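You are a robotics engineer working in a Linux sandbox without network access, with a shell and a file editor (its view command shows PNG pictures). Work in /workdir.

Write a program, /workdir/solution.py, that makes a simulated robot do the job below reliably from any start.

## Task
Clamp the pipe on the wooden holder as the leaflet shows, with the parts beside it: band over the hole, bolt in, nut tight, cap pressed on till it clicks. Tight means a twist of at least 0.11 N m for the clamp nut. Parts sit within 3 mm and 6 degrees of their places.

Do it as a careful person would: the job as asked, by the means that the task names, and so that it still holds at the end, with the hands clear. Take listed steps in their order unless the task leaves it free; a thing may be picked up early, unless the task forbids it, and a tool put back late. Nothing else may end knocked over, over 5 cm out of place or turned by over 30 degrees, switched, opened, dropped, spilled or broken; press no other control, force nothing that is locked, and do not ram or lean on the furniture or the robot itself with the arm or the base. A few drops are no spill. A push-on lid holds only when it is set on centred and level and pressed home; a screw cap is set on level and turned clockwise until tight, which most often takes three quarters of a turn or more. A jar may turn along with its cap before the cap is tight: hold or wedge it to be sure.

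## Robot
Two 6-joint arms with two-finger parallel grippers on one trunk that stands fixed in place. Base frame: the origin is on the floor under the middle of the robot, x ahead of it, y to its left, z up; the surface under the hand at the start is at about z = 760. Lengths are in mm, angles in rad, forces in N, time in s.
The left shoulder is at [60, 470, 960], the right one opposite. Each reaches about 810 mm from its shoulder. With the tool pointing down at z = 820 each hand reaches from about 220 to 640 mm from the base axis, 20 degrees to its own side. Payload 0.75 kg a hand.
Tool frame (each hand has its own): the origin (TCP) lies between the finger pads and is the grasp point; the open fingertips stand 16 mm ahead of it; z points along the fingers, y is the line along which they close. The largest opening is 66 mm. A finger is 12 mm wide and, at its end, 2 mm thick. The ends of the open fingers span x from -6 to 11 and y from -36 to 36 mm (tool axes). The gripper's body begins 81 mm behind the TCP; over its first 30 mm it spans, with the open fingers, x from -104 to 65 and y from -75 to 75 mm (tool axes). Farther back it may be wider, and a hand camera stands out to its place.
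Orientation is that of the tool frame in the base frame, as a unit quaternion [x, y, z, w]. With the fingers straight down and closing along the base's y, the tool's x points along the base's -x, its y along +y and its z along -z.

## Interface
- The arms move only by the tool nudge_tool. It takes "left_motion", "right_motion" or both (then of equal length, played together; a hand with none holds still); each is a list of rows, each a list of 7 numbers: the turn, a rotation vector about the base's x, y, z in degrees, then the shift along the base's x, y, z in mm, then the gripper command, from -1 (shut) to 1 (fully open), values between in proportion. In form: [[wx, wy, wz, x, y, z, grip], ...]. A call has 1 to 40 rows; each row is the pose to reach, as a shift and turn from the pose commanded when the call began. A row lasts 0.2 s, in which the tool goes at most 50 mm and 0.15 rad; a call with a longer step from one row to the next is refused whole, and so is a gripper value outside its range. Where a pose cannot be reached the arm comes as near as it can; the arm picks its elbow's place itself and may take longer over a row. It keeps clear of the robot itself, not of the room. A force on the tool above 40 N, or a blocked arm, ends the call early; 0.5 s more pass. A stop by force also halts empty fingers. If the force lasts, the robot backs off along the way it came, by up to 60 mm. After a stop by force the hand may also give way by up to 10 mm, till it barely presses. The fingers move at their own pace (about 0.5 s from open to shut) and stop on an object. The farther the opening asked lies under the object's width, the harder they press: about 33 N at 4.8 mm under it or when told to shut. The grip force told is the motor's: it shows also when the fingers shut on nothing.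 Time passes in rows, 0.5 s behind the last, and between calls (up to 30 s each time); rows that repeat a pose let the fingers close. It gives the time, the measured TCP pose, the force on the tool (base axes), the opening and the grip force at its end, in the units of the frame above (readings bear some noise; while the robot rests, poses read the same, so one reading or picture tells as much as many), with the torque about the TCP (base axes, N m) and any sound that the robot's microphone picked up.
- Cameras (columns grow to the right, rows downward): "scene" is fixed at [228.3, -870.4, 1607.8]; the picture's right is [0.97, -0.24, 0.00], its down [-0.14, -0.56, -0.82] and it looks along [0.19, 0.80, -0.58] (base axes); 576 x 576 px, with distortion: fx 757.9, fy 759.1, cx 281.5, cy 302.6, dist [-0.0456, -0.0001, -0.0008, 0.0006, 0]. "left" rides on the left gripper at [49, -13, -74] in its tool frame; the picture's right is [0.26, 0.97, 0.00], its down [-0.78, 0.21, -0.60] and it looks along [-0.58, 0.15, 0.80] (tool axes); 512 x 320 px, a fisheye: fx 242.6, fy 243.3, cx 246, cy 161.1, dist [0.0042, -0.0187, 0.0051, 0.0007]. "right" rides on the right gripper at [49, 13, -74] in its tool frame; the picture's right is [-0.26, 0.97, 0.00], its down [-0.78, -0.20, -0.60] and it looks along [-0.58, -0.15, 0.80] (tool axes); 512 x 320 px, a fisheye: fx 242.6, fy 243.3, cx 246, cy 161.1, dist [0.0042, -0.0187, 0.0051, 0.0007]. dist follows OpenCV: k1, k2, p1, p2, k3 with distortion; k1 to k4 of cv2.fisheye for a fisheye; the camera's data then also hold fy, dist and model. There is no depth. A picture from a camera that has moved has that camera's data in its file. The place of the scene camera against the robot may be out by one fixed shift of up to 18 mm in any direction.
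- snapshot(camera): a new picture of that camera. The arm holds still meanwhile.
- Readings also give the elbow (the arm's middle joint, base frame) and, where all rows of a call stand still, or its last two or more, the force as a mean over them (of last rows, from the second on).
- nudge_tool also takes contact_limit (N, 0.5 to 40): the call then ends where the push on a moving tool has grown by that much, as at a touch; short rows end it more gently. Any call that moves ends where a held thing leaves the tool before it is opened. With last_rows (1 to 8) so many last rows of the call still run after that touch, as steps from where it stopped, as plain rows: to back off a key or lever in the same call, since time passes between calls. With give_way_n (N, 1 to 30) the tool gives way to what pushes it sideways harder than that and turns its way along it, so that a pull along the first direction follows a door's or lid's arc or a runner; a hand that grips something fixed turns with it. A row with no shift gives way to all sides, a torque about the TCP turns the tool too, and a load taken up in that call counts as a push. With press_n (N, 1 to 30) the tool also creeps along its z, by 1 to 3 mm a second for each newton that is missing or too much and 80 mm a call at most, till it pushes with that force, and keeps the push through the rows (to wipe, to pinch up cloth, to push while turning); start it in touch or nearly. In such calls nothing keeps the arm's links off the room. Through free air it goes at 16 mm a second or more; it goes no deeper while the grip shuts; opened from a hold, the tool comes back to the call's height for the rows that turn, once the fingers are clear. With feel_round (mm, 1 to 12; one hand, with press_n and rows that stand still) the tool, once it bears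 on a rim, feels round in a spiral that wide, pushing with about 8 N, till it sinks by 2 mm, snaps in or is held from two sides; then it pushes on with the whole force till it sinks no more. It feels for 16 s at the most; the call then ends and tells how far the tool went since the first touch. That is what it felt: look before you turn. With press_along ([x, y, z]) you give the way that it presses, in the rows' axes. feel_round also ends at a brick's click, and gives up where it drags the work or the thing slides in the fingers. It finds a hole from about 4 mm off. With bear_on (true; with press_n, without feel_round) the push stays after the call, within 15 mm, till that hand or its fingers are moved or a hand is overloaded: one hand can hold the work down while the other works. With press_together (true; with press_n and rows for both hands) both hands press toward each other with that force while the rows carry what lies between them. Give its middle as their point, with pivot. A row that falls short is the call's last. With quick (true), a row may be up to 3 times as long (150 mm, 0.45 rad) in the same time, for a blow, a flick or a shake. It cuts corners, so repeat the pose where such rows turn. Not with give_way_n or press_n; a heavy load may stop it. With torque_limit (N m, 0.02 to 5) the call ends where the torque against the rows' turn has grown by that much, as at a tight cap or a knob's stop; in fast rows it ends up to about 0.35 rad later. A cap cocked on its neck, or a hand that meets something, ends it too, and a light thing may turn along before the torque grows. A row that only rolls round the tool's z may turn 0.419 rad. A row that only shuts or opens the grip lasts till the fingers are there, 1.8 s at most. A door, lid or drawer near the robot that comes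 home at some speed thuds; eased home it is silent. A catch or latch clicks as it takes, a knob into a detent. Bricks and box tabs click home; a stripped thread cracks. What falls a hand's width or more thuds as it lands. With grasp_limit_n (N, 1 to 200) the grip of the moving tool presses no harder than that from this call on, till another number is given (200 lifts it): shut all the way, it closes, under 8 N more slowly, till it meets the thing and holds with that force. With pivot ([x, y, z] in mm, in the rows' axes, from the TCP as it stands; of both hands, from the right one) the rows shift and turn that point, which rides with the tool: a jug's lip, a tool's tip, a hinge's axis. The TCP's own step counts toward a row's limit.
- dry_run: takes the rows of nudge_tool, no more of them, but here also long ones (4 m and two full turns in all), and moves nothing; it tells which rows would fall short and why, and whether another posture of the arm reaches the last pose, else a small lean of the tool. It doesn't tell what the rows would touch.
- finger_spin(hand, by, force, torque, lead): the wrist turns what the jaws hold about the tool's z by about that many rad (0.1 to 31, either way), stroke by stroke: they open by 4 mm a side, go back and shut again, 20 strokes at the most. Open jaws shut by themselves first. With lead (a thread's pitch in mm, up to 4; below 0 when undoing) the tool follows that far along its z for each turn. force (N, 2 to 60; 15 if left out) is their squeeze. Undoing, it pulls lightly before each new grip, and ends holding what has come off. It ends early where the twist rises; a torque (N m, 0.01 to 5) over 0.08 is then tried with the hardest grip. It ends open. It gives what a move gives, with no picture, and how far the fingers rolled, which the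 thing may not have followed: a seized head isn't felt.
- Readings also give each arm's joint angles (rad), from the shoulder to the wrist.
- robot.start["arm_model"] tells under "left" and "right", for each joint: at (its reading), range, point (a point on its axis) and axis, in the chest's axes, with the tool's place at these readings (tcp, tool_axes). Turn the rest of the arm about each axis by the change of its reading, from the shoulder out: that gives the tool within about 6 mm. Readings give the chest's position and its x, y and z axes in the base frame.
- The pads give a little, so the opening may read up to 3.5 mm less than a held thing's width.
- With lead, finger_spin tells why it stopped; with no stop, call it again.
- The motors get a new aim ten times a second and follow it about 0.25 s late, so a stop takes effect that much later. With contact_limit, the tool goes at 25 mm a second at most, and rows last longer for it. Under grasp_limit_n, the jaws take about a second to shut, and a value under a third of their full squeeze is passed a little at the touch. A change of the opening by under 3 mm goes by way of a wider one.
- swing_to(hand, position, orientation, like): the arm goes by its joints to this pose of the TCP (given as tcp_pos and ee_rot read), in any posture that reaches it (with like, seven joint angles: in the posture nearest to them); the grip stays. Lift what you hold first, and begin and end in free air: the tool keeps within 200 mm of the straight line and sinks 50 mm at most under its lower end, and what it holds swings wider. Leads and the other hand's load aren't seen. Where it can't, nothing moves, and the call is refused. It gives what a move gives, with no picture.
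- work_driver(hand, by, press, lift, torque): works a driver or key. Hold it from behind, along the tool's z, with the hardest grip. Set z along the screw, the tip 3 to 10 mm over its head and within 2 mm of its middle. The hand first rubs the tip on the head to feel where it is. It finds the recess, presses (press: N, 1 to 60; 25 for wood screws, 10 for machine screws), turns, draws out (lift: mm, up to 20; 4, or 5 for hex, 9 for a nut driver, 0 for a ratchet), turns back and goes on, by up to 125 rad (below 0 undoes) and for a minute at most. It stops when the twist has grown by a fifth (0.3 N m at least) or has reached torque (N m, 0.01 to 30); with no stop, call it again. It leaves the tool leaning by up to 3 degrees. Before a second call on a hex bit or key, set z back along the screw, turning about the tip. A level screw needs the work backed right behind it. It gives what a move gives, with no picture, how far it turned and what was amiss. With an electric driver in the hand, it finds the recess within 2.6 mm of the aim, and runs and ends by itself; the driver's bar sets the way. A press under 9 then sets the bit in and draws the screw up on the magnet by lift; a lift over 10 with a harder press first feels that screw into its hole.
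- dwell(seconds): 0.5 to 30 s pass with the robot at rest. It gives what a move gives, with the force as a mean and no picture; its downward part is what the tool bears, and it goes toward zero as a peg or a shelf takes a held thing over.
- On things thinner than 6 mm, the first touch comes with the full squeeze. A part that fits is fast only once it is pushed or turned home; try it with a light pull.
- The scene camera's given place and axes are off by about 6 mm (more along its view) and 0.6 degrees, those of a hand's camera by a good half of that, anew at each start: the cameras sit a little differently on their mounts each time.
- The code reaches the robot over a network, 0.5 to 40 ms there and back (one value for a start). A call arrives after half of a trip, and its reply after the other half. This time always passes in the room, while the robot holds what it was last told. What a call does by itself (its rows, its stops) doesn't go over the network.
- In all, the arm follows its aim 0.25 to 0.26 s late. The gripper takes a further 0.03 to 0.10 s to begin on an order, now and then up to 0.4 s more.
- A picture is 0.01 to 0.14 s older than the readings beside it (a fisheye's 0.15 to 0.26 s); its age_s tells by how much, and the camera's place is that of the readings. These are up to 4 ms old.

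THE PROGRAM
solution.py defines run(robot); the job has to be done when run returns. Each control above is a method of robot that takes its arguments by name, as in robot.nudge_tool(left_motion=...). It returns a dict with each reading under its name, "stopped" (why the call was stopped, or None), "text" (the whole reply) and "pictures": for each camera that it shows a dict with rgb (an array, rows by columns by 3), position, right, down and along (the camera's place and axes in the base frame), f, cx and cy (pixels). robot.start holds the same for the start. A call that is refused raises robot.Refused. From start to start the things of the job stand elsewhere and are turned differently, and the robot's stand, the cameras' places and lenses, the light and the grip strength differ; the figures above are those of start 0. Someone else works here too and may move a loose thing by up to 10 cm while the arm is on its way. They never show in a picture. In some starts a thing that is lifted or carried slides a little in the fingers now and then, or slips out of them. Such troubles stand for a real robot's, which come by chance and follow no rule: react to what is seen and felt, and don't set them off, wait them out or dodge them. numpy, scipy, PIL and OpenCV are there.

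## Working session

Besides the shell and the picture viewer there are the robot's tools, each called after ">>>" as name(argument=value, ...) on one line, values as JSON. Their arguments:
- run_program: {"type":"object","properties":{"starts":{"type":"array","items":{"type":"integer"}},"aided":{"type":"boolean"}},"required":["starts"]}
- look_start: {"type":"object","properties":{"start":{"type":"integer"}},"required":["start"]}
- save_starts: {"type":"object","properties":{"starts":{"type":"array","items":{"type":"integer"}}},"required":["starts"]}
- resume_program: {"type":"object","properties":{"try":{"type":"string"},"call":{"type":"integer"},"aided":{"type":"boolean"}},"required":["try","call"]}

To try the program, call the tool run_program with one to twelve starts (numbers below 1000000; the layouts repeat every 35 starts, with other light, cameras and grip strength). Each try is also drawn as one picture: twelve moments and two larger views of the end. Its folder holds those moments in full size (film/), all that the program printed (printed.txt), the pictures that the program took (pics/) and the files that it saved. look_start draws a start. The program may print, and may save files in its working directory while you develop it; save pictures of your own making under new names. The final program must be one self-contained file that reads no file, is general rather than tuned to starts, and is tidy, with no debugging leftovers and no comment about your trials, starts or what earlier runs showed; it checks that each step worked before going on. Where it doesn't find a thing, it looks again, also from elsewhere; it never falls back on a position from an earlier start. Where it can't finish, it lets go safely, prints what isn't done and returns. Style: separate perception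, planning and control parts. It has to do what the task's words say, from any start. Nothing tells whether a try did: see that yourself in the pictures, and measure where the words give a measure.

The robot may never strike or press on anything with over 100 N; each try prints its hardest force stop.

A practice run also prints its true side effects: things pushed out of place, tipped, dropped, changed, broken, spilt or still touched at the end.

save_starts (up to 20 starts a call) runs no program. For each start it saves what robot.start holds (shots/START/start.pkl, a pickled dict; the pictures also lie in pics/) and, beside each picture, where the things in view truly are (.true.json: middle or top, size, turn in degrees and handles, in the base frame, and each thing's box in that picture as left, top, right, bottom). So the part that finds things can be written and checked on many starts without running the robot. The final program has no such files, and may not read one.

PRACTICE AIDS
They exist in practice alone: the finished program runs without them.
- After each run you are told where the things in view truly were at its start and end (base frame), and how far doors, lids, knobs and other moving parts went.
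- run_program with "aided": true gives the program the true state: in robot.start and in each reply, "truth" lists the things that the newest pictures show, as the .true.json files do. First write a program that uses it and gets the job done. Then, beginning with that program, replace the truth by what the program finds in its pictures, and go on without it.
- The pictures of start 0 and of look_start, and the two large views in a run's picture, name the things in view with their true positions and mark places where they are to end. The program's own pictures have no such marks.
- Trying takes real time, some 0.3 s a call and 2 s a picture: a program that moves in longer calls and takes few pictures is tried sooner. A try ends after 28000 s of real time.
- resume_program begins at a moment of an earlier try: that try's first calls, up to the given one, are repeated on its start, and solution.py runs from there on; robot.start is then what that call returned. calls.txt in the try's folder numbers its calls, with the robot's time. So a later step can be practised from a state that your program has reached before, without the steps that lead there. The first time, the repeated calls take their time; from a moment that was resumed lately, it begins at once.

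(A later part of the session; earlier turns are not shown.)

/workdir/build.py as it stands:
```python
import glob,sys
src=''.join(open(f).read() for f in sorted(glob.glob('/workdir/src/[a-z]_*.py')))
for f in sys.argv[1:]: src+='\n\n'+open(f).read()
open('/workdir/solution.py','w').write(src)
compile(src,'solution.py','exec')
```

```bash
cd /workdir; wc -l src/*
```

```text
    95 src/a_geometry.py
   399 src/b_fit.py
   173 src/c_models.py
    66 src/d_kinematics.py
   114 src/e_belief.py
   232 src/f_eyes.py
   164 src/g_search.py
   182 src/h_plan.py
   215 src/i_grasp.py
   252 src/k_control.py
   131 src/m_handling.py
   198 src/m_scout.py
   162 src/m_spanner.py
   484 src/n_job.py
  2867 total
```

```bash
cd /workdir && cp tmp/src_028/m_spanner.py src/ && python3 build.py && cmp solution.py tmp/solution_028_good.py && echo same; cat src/n_job.py
```

```text
same

# ======================================================================================
# The job
# ======================================================================================

AWAY = {'band': -Y, 'bolt': -X, 'nut': Z, 'cap': -Y}   # how each part comes off the holder again
WATCH = {   # what the other hand looks at: the point, the dip, and the bearings of left and right
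    'band': ((0, PIPE_END + 10, PIPE_Z), 30, (-45, 30)),
    'bolt': ((-45, -20, 45), 20, (-40, 60)),
    'nut': ((BOLT_X, 0, 62), 20, (-40, 60)),
    'cap': ((0, PIPE_END, PIPE_Z), 30, (-45, 30)),
}
HOOK_DEPTHS = {'band': 2.5, 'cap': 0.0}   # how far over the pipe's end a mouth is when its lip is lowered
HOOK_Y = -38.5   # the band's slot is beside the block here, and its far prong still rests on it


class Fitting:
    """A part in one hand on its way to its place, while the other hand's camera watches.

    Places are poses of the part in the holder's frame.
    """

    def __init__(self, hands, side, name, turn_of_part):
        self.hands, self.belief, self.eyes = hands, hands.belief, hands.eyes
        self.side, self.arm, self.name, self.turn = side, hands.arms[side], name, turn_of_part
        self.watched, self.in_plain_view = False, True
        self.grip = self.belief.at(name, side)

    @property
    def at(self):
        return self.belief.at(self.name, 'holder') @ inverse(self.turn)

    @property
    def nose(self):
        """The point of the part that goes in first, in the tool frame."""
        return (self.belief.at(self.name, self.side) @ MOUTHS.get(self.name, np.eye(4)))[:3, 3]

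    def tool(self, place):
        tool = self.hands.held_at(self.side, self.belief.at('holder') @ place @ self.turn)
        reached = self.belief.tool_at(self.side, self.belief.joints_for(self.side, tool))
        if np.linalg.norm((reached - tool)[:3, 3]) > 6:
            raise Trouble(f'held like this, the {self.name} does not reach its place')
        return tool

    def approach(self, place):
        self.hands.make_way(self.side, [self.tool(p) for p in (place, *WORK[self.name])])
        self.hands.go(self.side, self.tool(place))
        self.look()

    def watch(self):
        point, dip, bearings = WATCH[self.name]
        side = other_side(self.side)
        self.watched = self.hands.view(side, apply(self.belief.at('holder'), point), 175,
                                       bearing=bearings[SIDES.index(side)], dip=dip, stiffness=2)

    def move(self, places, pace, **how):
        tools = [self.tool(place) for place in np.reshape(places, (-1, 4, 4))]
        if not self.arm.line(tools, pace, **{'rest': 1, **how}):
            raise Trouble(f'the {self.name} ran into something')

    def step(self, place, within=1.0, pace=1.5):
        if not self.arm.step(self.tool(place), within, self.nose, pace, rest=1):
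            raise Trouble(f'the {self.name} ran into something')

    def settle(self, place, within):
        self.arm.settle(self.tool(place), within, self.nose)

    def look(self, touched=False):
        """Takes pictures, and follows the holder, the band on it and the held part in them."""
        eyes, held = self.eyes, self.arm.holding
        pictures = [eyes.picture(side) for side in [self.side] + [other_side(self.side)] * self.watched]
        for picture in pictures:
            eyes.see(picture, 'holder')
        if 'band' in self.belief.mounted and held != 'band' and self.name != 'cap':
            eyes.find_band_on_pipe(pictures)
        if touched:
            eyes.allow_swing(held)
        if held:
            eyes.see_held(pictures, held, self.in_plain_view)
        return pictures

    def check_grip(self):
        if np.linalg.norm(twist_of(inverse(self.grip) @ self.belief.at(self.name, self.side))[3:]) > 16 * DEG:
            raise Trouble(f'the {self.name} has swung in the fingers')

    def back_out(self):
        away = AWAY[self.name]
        way = away @ (WORK[self.name][0][:3, 3] - self.at[:3, 3])
        if way > -5:
            self.arm.relax()
            self.move(pose((way + 5) * away) @ self.at, 4)

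    def leave(self, opening, way=45.0):
        """Lets go of the part, which now is on the holder, and looks at it from a little way off."""
        self.hands.let_go(self.side, opening)
        self.belief.mounted.add(self.name)
        self.hands.back_off(self.side, way)
        return self.look()


class Job:
    """The four steps of the leaflet, each of which checks its work and can be tried again."""

    def __init__(self, robot):
        self.hands = Hands(robot)
        self.belief, self.eyes, self.scout = self.hands.belief, self.hands.eyes, Scout(self.hands)
        self.steps = {'band': self.fit_band, 'bolt': self.fit_bolt, 'nut': self.fit_nut, 'cap': self.fit_cap}
        self.done, self.work, self.clicked = set(), None, False
        self.nut_allowances = iter((2.1, 2.5))   # a first result near the limit is bettered

    def place_of(self, name):
        return self.belief.at(name, 'holder')

    @property
    def band_y(self):
        return self.place_of('band')[1, 3]

    @property
    def band_roll(self):
        return roll_of(self.place_of('band'))

    def fetch(self, name):
        """Gets a part into a hand that can bring it to its place."""
        hands, chooser, misses = self.hands, self.hands.chooser, 0
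        for _ in range(9):
            mounted = name in self.belief.mounted
            if not mounted:
                self.scout.locate(name)
            plan = chooser.plan(name, direct=mounted)
            if plan is None:
                if not mounted:
                    self.scout.shun(name)
                raise Lost(f'no arm can bring the {name} to its place')
            side, grasp, alike, stop = plan
            self.belief.reframe(name, alike)
            if not hands.pick(side, name, grasp, FAINT if misses else CLEAR):
                misses += 1
                if misses % 3 == 0:
                    self.scout.shun(name)
                continue
            if not mounted:
                hands.lift(side)
            if stop is not None:
                hands.put_down(side, stop)
                continue
            turn_of_part = chooser.turn_as_mounted(name) if mounted else chooser.turn_at_work(side, name, grasp)
            if turn_of_part is not None:
                self.work = Fitting(hands, side, name, turn_of_part)
                return self.work
            hands.lay_aside(side)
        raise Trouble(f'the {name} did not get into the right hand')

    def slip_on(self, work):
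        """Hooks a part's upper lip over the pipe's end, levels the part and pushes it on."""
        work.approach(on_pipe(work.name, -18, 5, NOSES[work.name]))
        work.watch()
        work.look()
        for deeper, beside in ((0, 0.8), (-2, 2), (1.5, 0.8), (-1, -0.5)):
            if self.try_mouth(work, NOSES[work.name], HOOK_DEPTHS[work.name] + deeper, beside):
                return
        raise Trouble(f'the {work.name} did not go onto the pipe')

    def try_mouth(self, work, nose, depth, beside):
        """A soft arm glances off the pipe's end to one side, so the mouth is aimed a little to the other."""
        def place(*how, share=1.0):
            return pose(share * beside * (X if work.side == 'left' else -X)) @ on_pipe(work.name, *how)

        work.move(place(-10, 5, nose), 4)
        work.look()
        work.check_grip()
        work.settle(place(-8, 5, nose), (1, 2.5, 1.5))
        work.move([place(depth, 5, nose), place(depth + 2, -3, nose), place(9, -2, 4),
                   place(16, -0.5, share=0)], 2, touching=True)
        work.look(touched=True)
        if is_on_pipe(work.name, work.at, 9):
            return True
        work.move(place(-13, 5, nose), 4, touching=True)
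        work.look(touched=True)
        return False

    # ---- the band ----

    def fit_band(self):
        work = self.fetch('band')
        if 'band' in self.belief.mounted:
            work.watch()
        else:
            self.slip_on(work)
            self.belief.mounted.add('band')
        along = self.belief.at('holder')[:3, 1]
        for y in (max(self.band_y, -55), -1):
            if self.band_y < -8:
                work.move(pose((0, y, PIPE_Z - 0.5)) @ spin(Y, DEG), 5, touching=True, force=5 * along)
            work.look()
        for _ in range(4):
            if abs(self.band_y) < 1.3:
                break
            work.arm.shove(pose(-self.band_y * along) @ work.arm.tool, (np.inf, 0.9, np.inf))
            work.look()
        work.leave(45)
        if abs(self.band_y) > 2.7 or self.band_roll < DROOP - 6:
            raise Trouble('the band is not over the hole')

    # ---- the bolt ----
    # The loose band's lower lug lies on the block, so that the bolt's head cannot get under it
    # there. The band is therefore pushed to the block's edge, hooked from below, and brought back.

    def fit_bolt(self):
        work = self.fetch('bolt')
        if 'bolt' in self.belief.mounted:
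            work.in_plain_view = False
            work.watch()
            work.move(pose(2 * Z) @ work.at, 1.5)
            self.square_neck(work)
        else:
            work.approach(pose((-43, self.band_y + 28, 82)))
            work.watch()
            self.shove_band(work)
            self.hook_band(work)
        self.carry_band(work)
        self.seat_bolt(work)

    def watch_band(self, work):
        work.look()
        if self.band_roll < DROOP - 10:
            raise Trouble('the band has fallen off the block')

    def shove_band(self, work):
        work.move([pose((-41, self.band_y + 28, z)) for z in (70, 45)], 6)
        work.look()
        work.settle(pose((-41, self.band_y + 28, 43)), (2, 4, 1.5))
        if self.band_y > -25:
            work.move(pose((-41, -13, 43)), 4, rest=2)
            self.watch_band(work)
        for _ in range(6):
            if self.band_y < HOOK_Y + 1.7:
                return
            y = min(work.at[1, 3], self.band_y + 20.4) + HOOK_Y + 0.3 - self.band_y
            work.arm.shove(work.tool(pose((-41, y, 43))), (4, 1.2, 3), work.nose)
            self.watch_band(work)
        raise Trouble('the band did not slide')

    def hook_band(self, work):
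        """Brings the bolt's head up under the lower lug, and its neck into the slot."""
        def place(x, z=None):
            grip = apply(self.belief.at(work.side, 'bolt'), BOLT_PAD)[2]
            return pose((x, np.clip(self.band_y, HOOK_Y - 3, HOOK_Y), z or 42 - grip / 2))

        y = self.band_y
        work.move([pose(p) for p in ((-43, y + 27, 43), (-66, y + 27, 44))], 6)
        for _ in range(3):
            work.move([pose((-66, HOOK_Y - 2, 44)), pose(-2 * Y) @ place(-65), pose(-Y) @ place(-61)], 5)
            self.watch_band(work)
            work.settle(place(-60), (2, 1, 1))
            work.step(place(-50))
            self.watch_band(work)
            work.step(pose((-49, self.band_y, 40.5)), (1, 1, 2))
            self.watch_band(work)
            if self.band_roll > DROOP + 3:
                work.in_plain_view = False
                work.step(pose((-41.5, self.band_y, 40.5)))
                self.watch_band(work)
                if work.at[0, 3] > -45:
                    return
            work.move([pose((x, HOOK_Y + 1.5, 42)) for x in (work.at[0, 3], -66)], 3)
            work.in_plain_view = True
            self.watch_band(work)
        raise Trouble('the bolt did not get under the lug')

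    def square_neck(self, work):
        """Turns the bolt to and fro, so that the slot's sides set its neck square in the fingers."""
        work.move([work.at @ spin(Z, angle * DEG) for angle in (9, -9, 0)], 5)
        self.watch_band(work)

    def carry_band(self, work):
        for _ in range(5):
            x, y = min(work.at[0, 3], BOLT_X - 3), work.at[1, 3] - self.band_y
            if abs(self.band_y) > 10:
                work.move([pose((x, work.at[1, 3], 41.5)), pose((x, y - 1, 41.5))], 3)
            else:
                work.settle(pose((x, y, BOLT_Z + 1.3)), (2, 1, 0.9))
            self.watch_band(work)
            if abs(self.band_y) < 1.3 and abs(work.at[2, 3] - BOLT_Z - 1.3) < 1.2:
                return
        if abs(self.band_y) > 2.7:
            raise Trouble('the band did not come along with the bolt')

    def seat_bolt(self, work):
        y = work.at[1, 3] - self.band_y
        work.step(pose((BOLT_X - 6.5, y, BOLT_Z + 1.5)))
        self.square_neck(work)
        work.step(pose((BOLT_X - 2.5, y, BOLT_Z + 1.3)))
        work.step(pose((BOLT_X + 1, y, BOLT_Z + 1)))
        work.step(pose((min(BOLT_X + 0.5, work.at[0, 3] + 1), y, BOLT_Z - 0.5)), (1, 1, 1.5), 1)
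        work.leave(24)
        if not self.scout.review(('band', 'bolt')).get('bolt'):
            raise Trouble('the bolt is not in the slot')
        if self.place_of('bolt')[0, 3] < BOLT_X - 5.5 or abs(self.band_y) > 6:
            raise Trouble('the bolt is not home')

    # ---- the nut ----

    def fit_nut(self):
        spanner = self.reach_for_nut() if 'nut' in self.belief.mounted else None
        spanner = spanner or self.start_nut(self.fetch('nut'))
        spanner.tighten()
        spanner.true_up()
        self.hands.back_off(spanner.arm.side)
        self.scout.review(('band', 'bolt', 'nut'))
        allowed = next(self.nut_allowances, 2.9)
        if abs(self.band_y) > allowed or self.place_of('nut')[0, 3] < BOLT_X - allowed:
            raise Trouble('the tight nut is not in its place')

    def reach_for_nut(self):
        """Goes back to a nut that is on the bolt, and loosens it a little; None if it is not there."""
        height = max(NUT_SEAT, self.place_of('nut')[2, 3] - 1.5)
        spanner = min((Spanner(Fitting(self.hands, side, 'nut', np.eye(4)), height) for side in SIDES),
                      key=lambda spanner: spanner.lean)
        self.work = work = spanner.work
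        spanner.book()
        work.arm.set_gap(NUT_GAP, 1)
        self.hands.go(work.side, spanner.stance(30, spanner.bearing))
        work.watch()
        self.eyes.find_nut_on_bolt(work.look()[:1])
        flats = spanner.bearing + wrap(yaw_of(self.belief.at('nut')) - spanner.bearing, FLAT)
        work.arm.line(spanner.stance(16, flats), 4)
        work.arm.settle(spanner.stance(15, flats), (1.2, 1.2, 3), NUT_PAD)
        work.arm.step(spanner.stance(1, flats), (1, 1, 2), NUT_PAD, 3)
        if not spanner.feel_for_nut():
            self.belief.drop('nut')
            self.hands.back_off(work.side)
            return None
        spanner.turn(-FLAT / 2)
        spanner.release()
        return spanner

    def start_nut(self, work):
        """Sets the nut on the bolt and turns it; if it has caught, it lifts the band's lugs."""
        def place(height, beside=0.0):
            x, y, _ = self.place_of('bolt')[:3, 3]
            return pose((x + beside, y, BOLT_Z + BOLT_H + height))

        spanner = Spanner(work)
        work.approach(place(25))
        work.in_plain_view = False
        spanner.book()
        work.watch()
        for beside in (0, 0, -2.5, 2, -5):
            work.move(place(11, beside), 4)
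            work.look()
            work.settle(place(6, beside), (1.5, 1.5, 1.5))
            work.look()
            work.settle(place(5, beside), (0.8, 0.8, 2.5))
            work.step(place(-4, beside), (0.7, 0.7, 3))
            spanner.height = THREAD_START
            spanner.note_pivot()
            spanner.turn(FLAT)
            work.turn = pose(rot=self.place_of('nut')[:3, :3])
            work.step(pose(7 * Z) @ work.at, (1, 1, 2))
            work.look()
            if self.band_roll > 5:
                break
            work.turn = spin(Z, yaw_of(work.turn))
            work.move([place(14), place(14) @ spin(Z, FLAT)], 6)
            work.turn = spin(Z, yaw_of(self.place_of('nut')))
        else:
            raise Trouble('the nut did not catch the thread')
        work.step(pose((BOLT_X, work.at[1, 3] - self.band_y, THREAD_START - 0.5)))
        work.arm.unhand()
        self.belief.mounted.add('nut')
        spanner.release()
        return spanner

    # ---- the cap ----

    def fit_cap(self):
        work = self.fetch('cap')
        work.arm.heard = ''
        if 'cap' in self.belief.mounted:
            work.watch()
        else:
            self.slip_on(work)
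        work.move(on_pipe('cap', CAP_DEPTH + 2, -0.3), 2, touching=True, rest=2)
        self.press_cap(work)
        if not self.eyes.find_cap_on_pipe(work.leave(50, 60)) or not self.cap_is_home():
            raise Trouble('the cap is not home')

    def press_cap(self, work):
        work.look()
        if not is_on_pipe('cap', work.at, 8):
            raise Trouble('the cap is not on the pipe')
        along = self.belief.at('holder')[:3, 1]
        for force in (11, 18, 24, 31, 38, None):
            self.clicked = any(sound in work.arm.heard for sound in ('snap', 'click'))
            if self.clicked:
                return
            if force:
                work.arm.push(force * along, self.belief.at('cap')[:3, 3])
        raise Trouble('the cap did not click')

    def cap_is_home(self):
        return self.clicked and depth_on_pipe('cap', self.place_of('cap')) > CAP_DEPTH - 3

    # ---- the whole ----

    def free_hands(self):
        """Sets down or lets go of what the hands hold, and brings them out of the way."""
        hands, work = self.hands, self.work
        for side, arm in hands.arms.items():
            if arm.holding and arm.holding not in self.belief.mounted:
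                if work and work.name == arm.holding:
                    work.back_out()
                hands.lay_aside(side)
            elif arm.holding:
                hands.let_go(side, arm.gap + 14)
            elif arm.gap < NUT_GAP - 2:
                arm.set_gap(NUT_GAP)
            if hands.planner.room(side, arm.tool)[0] < 12:
                hands.back_off(side)
        hands.planner.booked = {side: [] for side in SIDES}
        for side in SIDES:
            hands.park(side)

    def take_stock(self, name):
        """After a step went wrong: sees what is on the holder, and which steps still stand."""
        belief, doubtful = self.belief, {}
        if name in belief.slots and (name not in belief.known or name in belief.mounted - {'nut'}):
            doubtful[name] = self.place_of(name)
        if self.work and name == 'nut' and name not in belief.mounted:
            doubtful['bolt'] = self.place_of('bolt')
        self.work = None
        seen = self.scout.review(belief.mounted.union(doubtful))
        if 'nut' in doubtful:   # it shows poorly on the bolt, so the fingers will feel for it there
            seen['nut'] = seen.get('bolt') and np.linalg.norm((doubtful['nut'] - WORK['nut'][0])[:3, 3]) < 25
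        for part, there in seen.items():
            if there:
                belief.mounted.add(part)
            elif part in doubtful:
                belief.put(part, 'holder', doubtful[part], spread(30, 30))
                belief.drop(part)
        self.done &= belief.mounted
        if 'band' in self.done and (self.band_roll < DROOP - 10
                                    or self.band_y < -10 and 'bolt' not in belief.known):
            self.done.discard('band')
        if 'cap' in belief.mounted and self.cap_is_home():
            self.done.add('cap')

    def missing(self):
        return [name for name in self.steps if name not in self.done]

    def run(self):
        failed, patience = None, 16
        while patience > 0:
            name = failed
            try:
                if failed:
                    self.free_hands()
                if self.hands.chooser.bare is None:
                    self.scout.look_round()
                elif failed:
                    self.take_stock(failed)
                for name in self.missing():
                    self.steps[name]()
                    self.done.add(name)
                    self.work = None
                break
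            except Trouble as trouble:
                print(f'Setback: {trouble}.')
                failed = name or 'band'
                patience -= 5 if isinstance(trouble, Lost) else 1
        self.finish()

    def finish(self):
        for _ in range(3):
            try:
                self.free_hands()
                break
            except Trouble as trouble:
                print(f'Setback: {trouble}.')
        print('Not done: ' + ', '.join(self.missing()) + '.' if self.missing() else 'The pipe is clamped.')


def run(robot):
    Job(robot).run()
```

```bash
cd /workdir && cat hooks.py tl.sh sm.sh; cat drops.json
```

```text
# ---------------- dev hooks ----------------
import pickle as _pk, copy as _copy, time as _time, json as _json, traceback as _tb, resource as _res
np.set_printoptions(precision=2,suppress=True,linewidth=200)
import builtins as _bi
_logf=open('log.txt','w');_picf=open('pics.stream','wb');_callf=open('calls.stream','wb')
def print(*a,**k): _bi.print(*a,**k,file=_logf); _logf.flush()
def _dump(f,x): _pk.dump(x,f);f.flush()
_CAP=850
class _Cap(Exception): pass
_D=dict(grip={},truth={},fresh=set(),calls=0,wall={},H=None,t0=_time.time(),lay=None,moved={})
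_NAMES=dict(band='steel band clamp',bolt='short carriage bolt',nut='clamp nut',cap='white end cap',socket='tall socket',leaflet='clamp leaflet')
_BACK={v:k for k,v in _NAMES.items()}
def _v(v,f='%.1f'): return '('+' '.join(f%x for x in v)+')'
def _tw(t): d=twist_of(t); return _v(d[:3])+_v(d[3:]/DEG)
def _slim(rep): return {a:b for a,b in rep.items() if a not in('pictures','truth','text')}
class _Robot:
    def __init__(s,r):
        _dump(_callf,('start',{},_slim(r.start),0)); s._r=r; s.start=r.start; s.Refused=r.Refused; s._note(r.start)
        if 'nut' in _D['truth']:
            HT=_json.load(open('/workdir/holder_true.json'))
            for k in HT:
                tt=[t for c in('scene','left','right') for t in _json.load(open(f'/workdir/shots/{k}/pics/000_{c}.true.json'))['things'] if t['name']=='clamp nut']
                if np.allclose(tt[0]['centre'],_D['truth']['nut']['centre'],atol=1.5): _D['lay']=int(k);_D['H']=np.r_[HT[k][:2],760];print('LAYOUT',k,HT[k][:2])
    def _note(s,rep):
        if rep.get('truth') is not None: _D['fresh']=set()
        for t in rep.get('truth',[]) or []:
            n=_BACK.get(t['name'],t['name']);o=_D['truth'].get(n);B=_D.get('B')
            if o and B and np.linalg.norm(np.subtract(o['centre'],t['centre']))>8 and n not in _D['grip'] and B.parents.get(n)=='holder' and n not in B.mounted: print('  MOVED',n,o['centre'],'->',t['centre'],t['yaw'],t['tilt'],'at #%d'%_D['calls'])
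            _D['truth'][n]=t;_D['fresh'].add(n)
            if B and B.parents.get(n) not in SIDES: _D['grip'].pop(n,None)
    def __getattr__(s,k):
        f=getattr(s._r,k)
        def g(**kw):
            if _D['calls']>=_CAP: raise _Cap()
            _D['calls']+=1;t=_time.time()
            rep=f(**kw); t=_time.time()-t; s._note(rep); _dump(_callf,(k,kw,_slim(rep),t))
            w=_D['wall'].setdefault(k,[0,0]);w[0]+=1;w[1]+=t
            head=' '.join(l for l in rep['text'].split('\n') if not l.startswith(('time_s','left_','right_','chest')) and 'joints allow a turn' not in l and 'stops so far' not in l)
            if k!='snapshot' and (rep['stopped'] or head): print('  #%d %s: %s'%(_D['calls'],k,head[:200].replace('\n',' ')))
            return rep
        return g
_MID=dict(band=(-16,0,0),bolt=(0,0,15),nut=(0,0,4.15),cap=(0,0,13.5),socket=(0,0,32),leaflet=(0,0,94))
def _state(B,n):
    h=B.at(n,'holder');c=apply(h,_MID[n]);x=_v(h[:3,3])
    x+=' r%.1f y%.0f'%(roll_of(h),yaw_of(h)/DEG) if n=='band' else ' t%.0f y%.0f'%(np.arccos(np.clip(h[2,2],-1,1))/DEG,yaw_of(h)/DEG)
    if n in _D['fresh'] and _D['H'] is not None:
        t=_D['truth'][n];x+=' E'+_v(c-(t['centre']-_D['H']))+' T t%d y%d'%(t['tilt'],t['yaw']+90*(n in('band','nut','leaflet')))
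    if B.parents[n] in SIDES and n in _D['grip']: x+=' slip'+_v(twist_of(inverse(_D['grip'][n])@B.at(n,B.parents[n]))*[1,1,1,57,57,57],'%.0f')
    return x
def _lean(B): return dict(B.__dict__,cov=None)
_pic0=Eyes.picture
def _picture(self,side,data=None):
    _D['B']=self.belief
    data=data or self.robot.snapshot(camera=side)['pictures'][side]
    p=_pic0(self,side,data); p.no=_D['calls']; p.key=(p.no,side); p.fits={}
    _dump(_picf,dict(kind='pic',key=p.key,no=p.no,side=side,data=dict(data,rgb=cv2.imencode('.png',np.asarray(data['rgb']))[1]),gap=self.arms[side].gap,gaps={s:a.gap for s,a in self.arms.items()},holding={s:a.holding for s,a in self.arms.items()},before=self.belief.__dict__,truth={k:_D['truth'][k] for k in _D['fresh']},H=_D['H'],where=[f.name for f in _tb.extract_stack()[-9:-1]]))
    return p
Eyes.picture=_picture
_fit0=Eyes.fit
def _fit(self,picture,name,*a,**k):
    f=_fit0(self,picture,name,*a,**k); picture.fits[name]=f; return f
Eyes.fit=_fit
_see0=Eyes.see
def _see(self,picture,name,*a,**k):
    pre=self.belief.at(name,picture.camera); ok=_see0(self,picture,name,*a,**k); f=picture.fits[name]
    d=twist_of(inverse(pre)@self.belief.at(name,picture.camera));B=self.belief
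    if name!='holder' or not ok or np.linalg.norm(d[:3])>2.5: print('  #%d %s %s %s %.2f n%d d%.1f/%.0f %s'%(picture.no,picture.side[0],name,'ok' if ok else 'NO',f.support,f.count,np.linalg.norm(d[:3]),np.linalg.norm(d[3:])/DEG,'' if name=='holder' else _state(B,name)))
    _dump(_picf,dict(kind='see',key=picture.key,name=name,fit=f.__dict__,after=_lean(B))); return ok
Eyes.see=_see
_hang0=Belief.hang
def _hang(self,name,parent):
    _hang0(self,name,parent)
    if parent in SIDES: _D['grip'][name]=self.at(name,parent)
Belief.hang=_hang
def _wrap(cls,k,show,before=None):
    f=getattr(cls,k)
    def g(self,*a,**kw):
        if before: print('%s #%d t%.0f'%(before(self,*a,**kw),_D['calls'],_time.time()-_D['t0']))
        n=_D['calls'];r=f(self,*a,**kw);t=show and show(self,r,_D['calls']-n,*a,**kw)
        if t: print('  #%d %s %s'%(_D['calls'],k,t))
        return r
    setattr(cls,k,g)
def _F(s): return ' F'+_v(s.reply[s.side+'_contact_force'],'%.0f')
def _err(s,goal):
    m=s.miss(np.reshape(goal,(-1,4,4))[-1])
    return _v(-m[:3])+_v(-m[3:]/DEG)+_F(s)
def _tip(s): return _v(apply(s.belief.at(s.side,'holder'),(0,0,TIP_Z)))
_wrap(Arm,'settle',lambda s,r,n,goal,*a,**k:'%s %s n%d q2 %.2f %s'%(s.side[0],r,n,s.q[2],_err(s,goal)) if n>0 else '')
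_wrap(Arm,'step',lambda s,r,n,goal,*a,**k:'%s %s tip%s'%(s.side[0],_err(s,goal),_tip(s)) if k.get('rest') or len(a)>3 else '')
_wrap(Arm,'line',lambda s,r,n,goal,*a,**k:'%s %s tip%s'%(s.side[0],_err(s,goal),_tip(s)) if k.get('touching') or (s.holding and (a[:1] or [20])[0]<=6) else '')
_wrap(Arm,'set_gap',lambda s,r,n,gap,*a,**k:'%s %.1f f %.1f'%(s.side[0],r,s.reply[s.side+'_finger_force']) if gap==0 or abs(r-gap)>2 else '')
_wrap(Arm,'roll',lambda s,r,n,a,*b,**k:'%.0f %s q5 %.3f lag %.0f M %.2f gap %.1f tip%s'%(a/DEG,r,s.q[5],1000*s.lead[5],s.twist,s.gap,_tip(s))+_F(s))
_wrap(Arm,'push',lambda s,r,n,f,*a,**k:'%s%s tip%s lead%s'%(_v(f,'%.0f'),_F(s),_tip(s),_v(s.lead*1000,'%.0f')))
_wrap(Survey,'find',lambda s,r,n,name,*a,**k:'%s %.2f %s n%d'%(name,r[0],None if r[1] is None else (_v((s.belief.at(None,'holder')@r[1])[:3,3],'%.0f'),'T',name in _D['truth'] and _D['H'] is not None and _v(_D['truth'][name]['centre']-_D['H'],'%.0f')),len(s.pictures)))
_wrap(Chooser,'plan',lambda s,r,n,name,*a,**k:'%s %s'%(name,r and (r[0],GRASPS[name].index(r[1]),r[3] is not None and _v((s.belief.at(None,'holder')@r[3])[:3,3],'%.0f'))))
_wrap(Scout,'review',lambda s,r,n,*a,**k:str(r))
_wrap(Scout,'inspect',lambda s,r,n,*a,**k:'%.2f'%r)
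_wrap(Eyes,'mouth_vote',lambda s,r,n,*a,**k:'%.3f'%r)
for _c,_ks in ((Job,'fit_band fit_bolt fit_nut fit_cap free_hands take_stock slip_on shove_band hook_band carry_band seat_bolt start_nut press_cap reach_for_nut square_neck'),(Scout,'look_round locate inspect'),(Hands,'pick put_down lay_aside'),(Spanner,'tighten wrench true_up centre'),(Fitting,'leave back_out')):
    for _k in _ks.split():
        _wrap(_c,_k,None,lambda s,*a,_k=_k,**k:_k.upper()+' '+' '.join(x for x in a if isinstance(x,str)))
_go0=Hands.go
def _go(self,side,goal):
    arm=self.arms[side];drops=_D.setdefault('drops',_json.load(open('/workdir/drops.json')).get(str(_D['lay']),{}))
    how=drops.pop(arm.holding,None) if arm.holding else None
    if how is not None:
        print('DROP',arm.holding,how,'#%d'%_D['calls'])
        if isinstance(how,list):
            B=self.belief;path=self.planner.route(side,pose(apply(B.at('holder'),how)-(goal@B.at(arm.holding,side))[:3,3])@goal);k=len(path)
        else:
            path=self.planner.route(side,goal);k=max(1,int(len(path)*how))
        arm.follow(path[:k]);arm.grip=float(2*(arm.gap+12)/66-1);arm.follow(path[k-1:k+3]);arm.set_gap(0,3)
    _go0(self,side,goal)
Hands.go=_go
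_run0=run
def run(robot):
    try: _run0(_Robot(robot))
    except _Cap: print('CAPPED')
    except Exception: print(_tb.format_exc());raise
    finally:
        print('END calls',_D['calls'],'wall %.0f cpu %.0f mem %.0f'%(_time.time()-_D['t0'],_time.process_time(),_res.getrusage(0).ru_maxrss/1024),{k:(v[0],round(v[1])) for k,v in _D['wall'].items()})
#!/bin/bash
# tl.sh run first last : log between call numbers, without plain successful looks
awk -v a=$2 -v b=$3 '{ if (match($0,/#[0-9]+/)) n=substr($0,RSTART+1,RLENGTH-1)+0; if (n>=a && n<=b) print }' /workdir/runs/$1/log.txt | cut -c1-${W:-150}
#!/bin/bash
# sm.sh run : summary of all starts of a run
for d in /workdir/runs/$1_start*; do echo "== $(basename $d) $(grep LAYOUT $d/log.txt) $(grep -E '^FIT_' $d/log.txt | awk '{printf "%s%s ",substr($1,5,2),$2}')"; grep -E "Setback|END|Not done|CAPPED|MOVED|Trace|review.*False|limit at|blocked" $d/log.txt | cut -c1-${W:-110}; done
{}
```

```bash
cd /workdir && W=140 ./tl.sh 029_start117 335 385 | grep -v " ok " ; echo ------; W=140 ./tl.sh 029_start117 434 482 | tail -32
```

```text
  #335 settle l True n1 q2 0.81 (-0.7 0.2 0.9)(-0.3 -0.8 -0.2) F(8 -8 1)
  #336 roll -180 True q5 -1.559 lag -13 M -0.09 gap 24.4 tip(-34.4 -2.0 59.3) F(8 -7 -0)
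  #345 settle l True n9 q2 0.84 (1.0 -1.3 -1.9)(0.1 -2.7 -0.1) F(1 -2 -2)
  #346 set_gap l 13.6 f 33.2
CENTRE  #346 t731
  #347 step l (-0.6 -3.5 0.1)(0.9 -0.4 -0.3) F(7 -8 -1) tip(-33.6 -2.3 60.9)
  #348 roll 179 True q5 1.562 lag 6 M 0.11 gap 13.4 tip(-37.5 -3.6 61.1) F(2 -3 0)
  #352 roll -180 True q5 -1.574 lag -11 M -0.07 gap 24.5 tip(-33.7 1.0 58.4) F(-2 2 -3)
  #356 settle l True n4 q2 0.85 (0.8 -0.8 -1.3)(-1.3 -1.6 -0.1) F(7 -7 0)
  #357 set_gap l 13.6 f 32.7
CENTRE  #357 t761
  #358 roll 178 True q5 1.576 lag -1 M 0.07 gap 13.5 tip(-37.5 -4.6 61.1) F(-9 8 0)
  #362 roll -180 True q5 -1.559 lag -16 M -0.05 gap 24.4 tip(-33.2 -0.7 60.2) F(5 -4 -1)
  #366 settle l True n4 q2 0.86 (-0.8 -0.5 -0.4)(-1.3 -1.3 -0.3) F(-5 4 -4)
  #367 set_gap l 13.3 f 33.3
CENTRE  #367 t793
  #368 roll 179 True q5 1.576 lag 1 M 0.08 gap 10.3 tip(-36.4 -3.7 62.5) F(2 -2 2)
Setback: the fingers slipped off the nut.
FREE_HANDS  #368 t808
TAKE_STOCK nut #373 t824
  #380 review {'band': np.True_, 'bolt': np.True_, 'nut': np.False_}
FIT_NUT  #380 t837
REACH_FOR_NUT  #380 t837
  #385 l nut NO 0.15 n68 d0.0/0 (-35.8 -3.0 57.0) t0 y20 E(-0.5 -0.3 -0.8) T t0 y107
------
  #443 settle l True n2 q2 0.71 (-0.6 1.2 1.9)(0.6 1.7 0.0) F(-7 8 0)
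  #449 settle l True n6 q2 0.72 (-0.2 1.5 -0.8)(0.6 1.5 -0.0) F(8 -8 1)
  #450 set_gap l 13.4 f 32.9
  #451 step l (-0.1 1.2 -0.1)(0.7 0.0 -0.0) F(-9 10 1) tip(-33.6 1.1 61.4)
  #452 step l (0.1 2.4 -0.1)(0.7 0.0 -0.0) F(-2 1 1) tip(-33.4 1.1 61.4)
  #453 step l (0.3 3.6 0.2)(0.4 0.4 0.2) F(-13 13 -0) tip(-33.4 1.1 61.7)
  #454 step l (0.8 2.7 0.5)(-0.2 0.6 0.1) F(2 -3 -0) tip(-33.1 -0.4 62.0)
  #456 l band ok 0.32 n161 d0.4/1 (0.1 1.9 49.4) r1.8 y0 E(1.4 -0.4 -0.1) T t0 y0
  #457 r band ok 0.37 n210 d0.1/1 (0.1 1.8 49.4) r1.2 y0 E(1.4 -0.5 -0.3) T t0 y0
  #456 l nut ok 0.19 n68 d1.0/2 (-34.1 1.1 59.6) t1 y-2 E(1.2 -1.3 2.8) T t0 y-5
  #460 settle l True n3 q2 0.73 (-0.9 2.1 -0.9)(0.8 2.3 -0.4) F(3 -3 -4)
  #463 settle l True n3 q2 0.73 (-0.6 1.4 -0.6)(0.5 2.2 -0.0) F(1 0 -0)
  #464 set_gap l 13.3 f 33.5
  #465 step l (-0.1 1.1 0.1)(0.0 0.0 -0.0) F(4 -4 0) tip(-33.7 0.6 61.3)
  #466 step l (-0.2 2.3 0.2)(-0.0 -0.0 -0.0) F(-4 4 -0) tip(-33.7 0.6 61.4)
  #467 step l (-0.3 2.1 0.2)(-0.5 0.2 -0.1) F(6 -5 1) tip(-33.7 -0.7 61.5)
  #469 l band ok 0.33 n158 d0.5/2 (0.1 1.4 49.4) r1.0 y0 E(1.4 0.1 -0.3) T t0 y0
  #470 r band ok 0.38 n207 d0.1/0 (0.1 1.4 49.4) r0.7 y0 E(1.4 0.1 -0.4) T t0 y0
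  #469 l nut ok 0.19 n68 d0.7/5 (-34.2 0.7 59.3) t1 y55 E(1.1 -0.6 2.4) T t0 y-5
  #476 l band ok 0.43 n186 d0.4/1 (0.1 1.3 49.4) r-0.8 y-0 E(1.4 0.0 -0.8) T t0 y0
  #476 l bolt ok 0.23 n31 d0.2/0 (-34.9 1.4 38.1) t0 y-0 E(0.5 0.2 0.1) T t0 y83
  #476 l nut ok 0.24 n68 d0.2/1 (-34.4 1.5 56.9) t0 y50 E(0.9 0.3 0.0) T t0 y-5
  #478 l band ok 0.40 n178 d0.6/1 (0.1 1.9 49.4) r0.5 y-0 E(1.4 0.7 -0.5) T t0 y0
  #478 l bolt ok 0.22 n32 d0.2/0 (-34.8 2.1 38.1) t0 y-0 E(0.6 0.9 0.1) T t0 y83
  #478 l nut ok 0.18 n68 d0.4/1 (-34.6 2.3 57.2) t0 y1 E(0.7 1.0 0.3) T t0 y-5
  #480 l band ok 0.34 n188 d0.3/1 (0.1 1.0 49.3) r-1.5 y0 E(1.4 -0.3 -1.1) T t0 y0
  #480 l bolt NO 0.14 n26 d0.0/0 (-33.3 1.0 38.0) t0 y-0 E(2.0 -0.3 -0.0) T t0 y83
  #480 l nut ok 0.18 n60 d0.7/1 (-36.0 0.5 67.2) t0 y49 E(-0.7 -0.8 10.3) T t0 y-5
  #480 review {'band': np.True_, 'bolt': np.True_, 'nut': np.False_}
FIT_CAP  #480 t964
LOCATE cap #480 t964
INSPECT cap #480 t964
```

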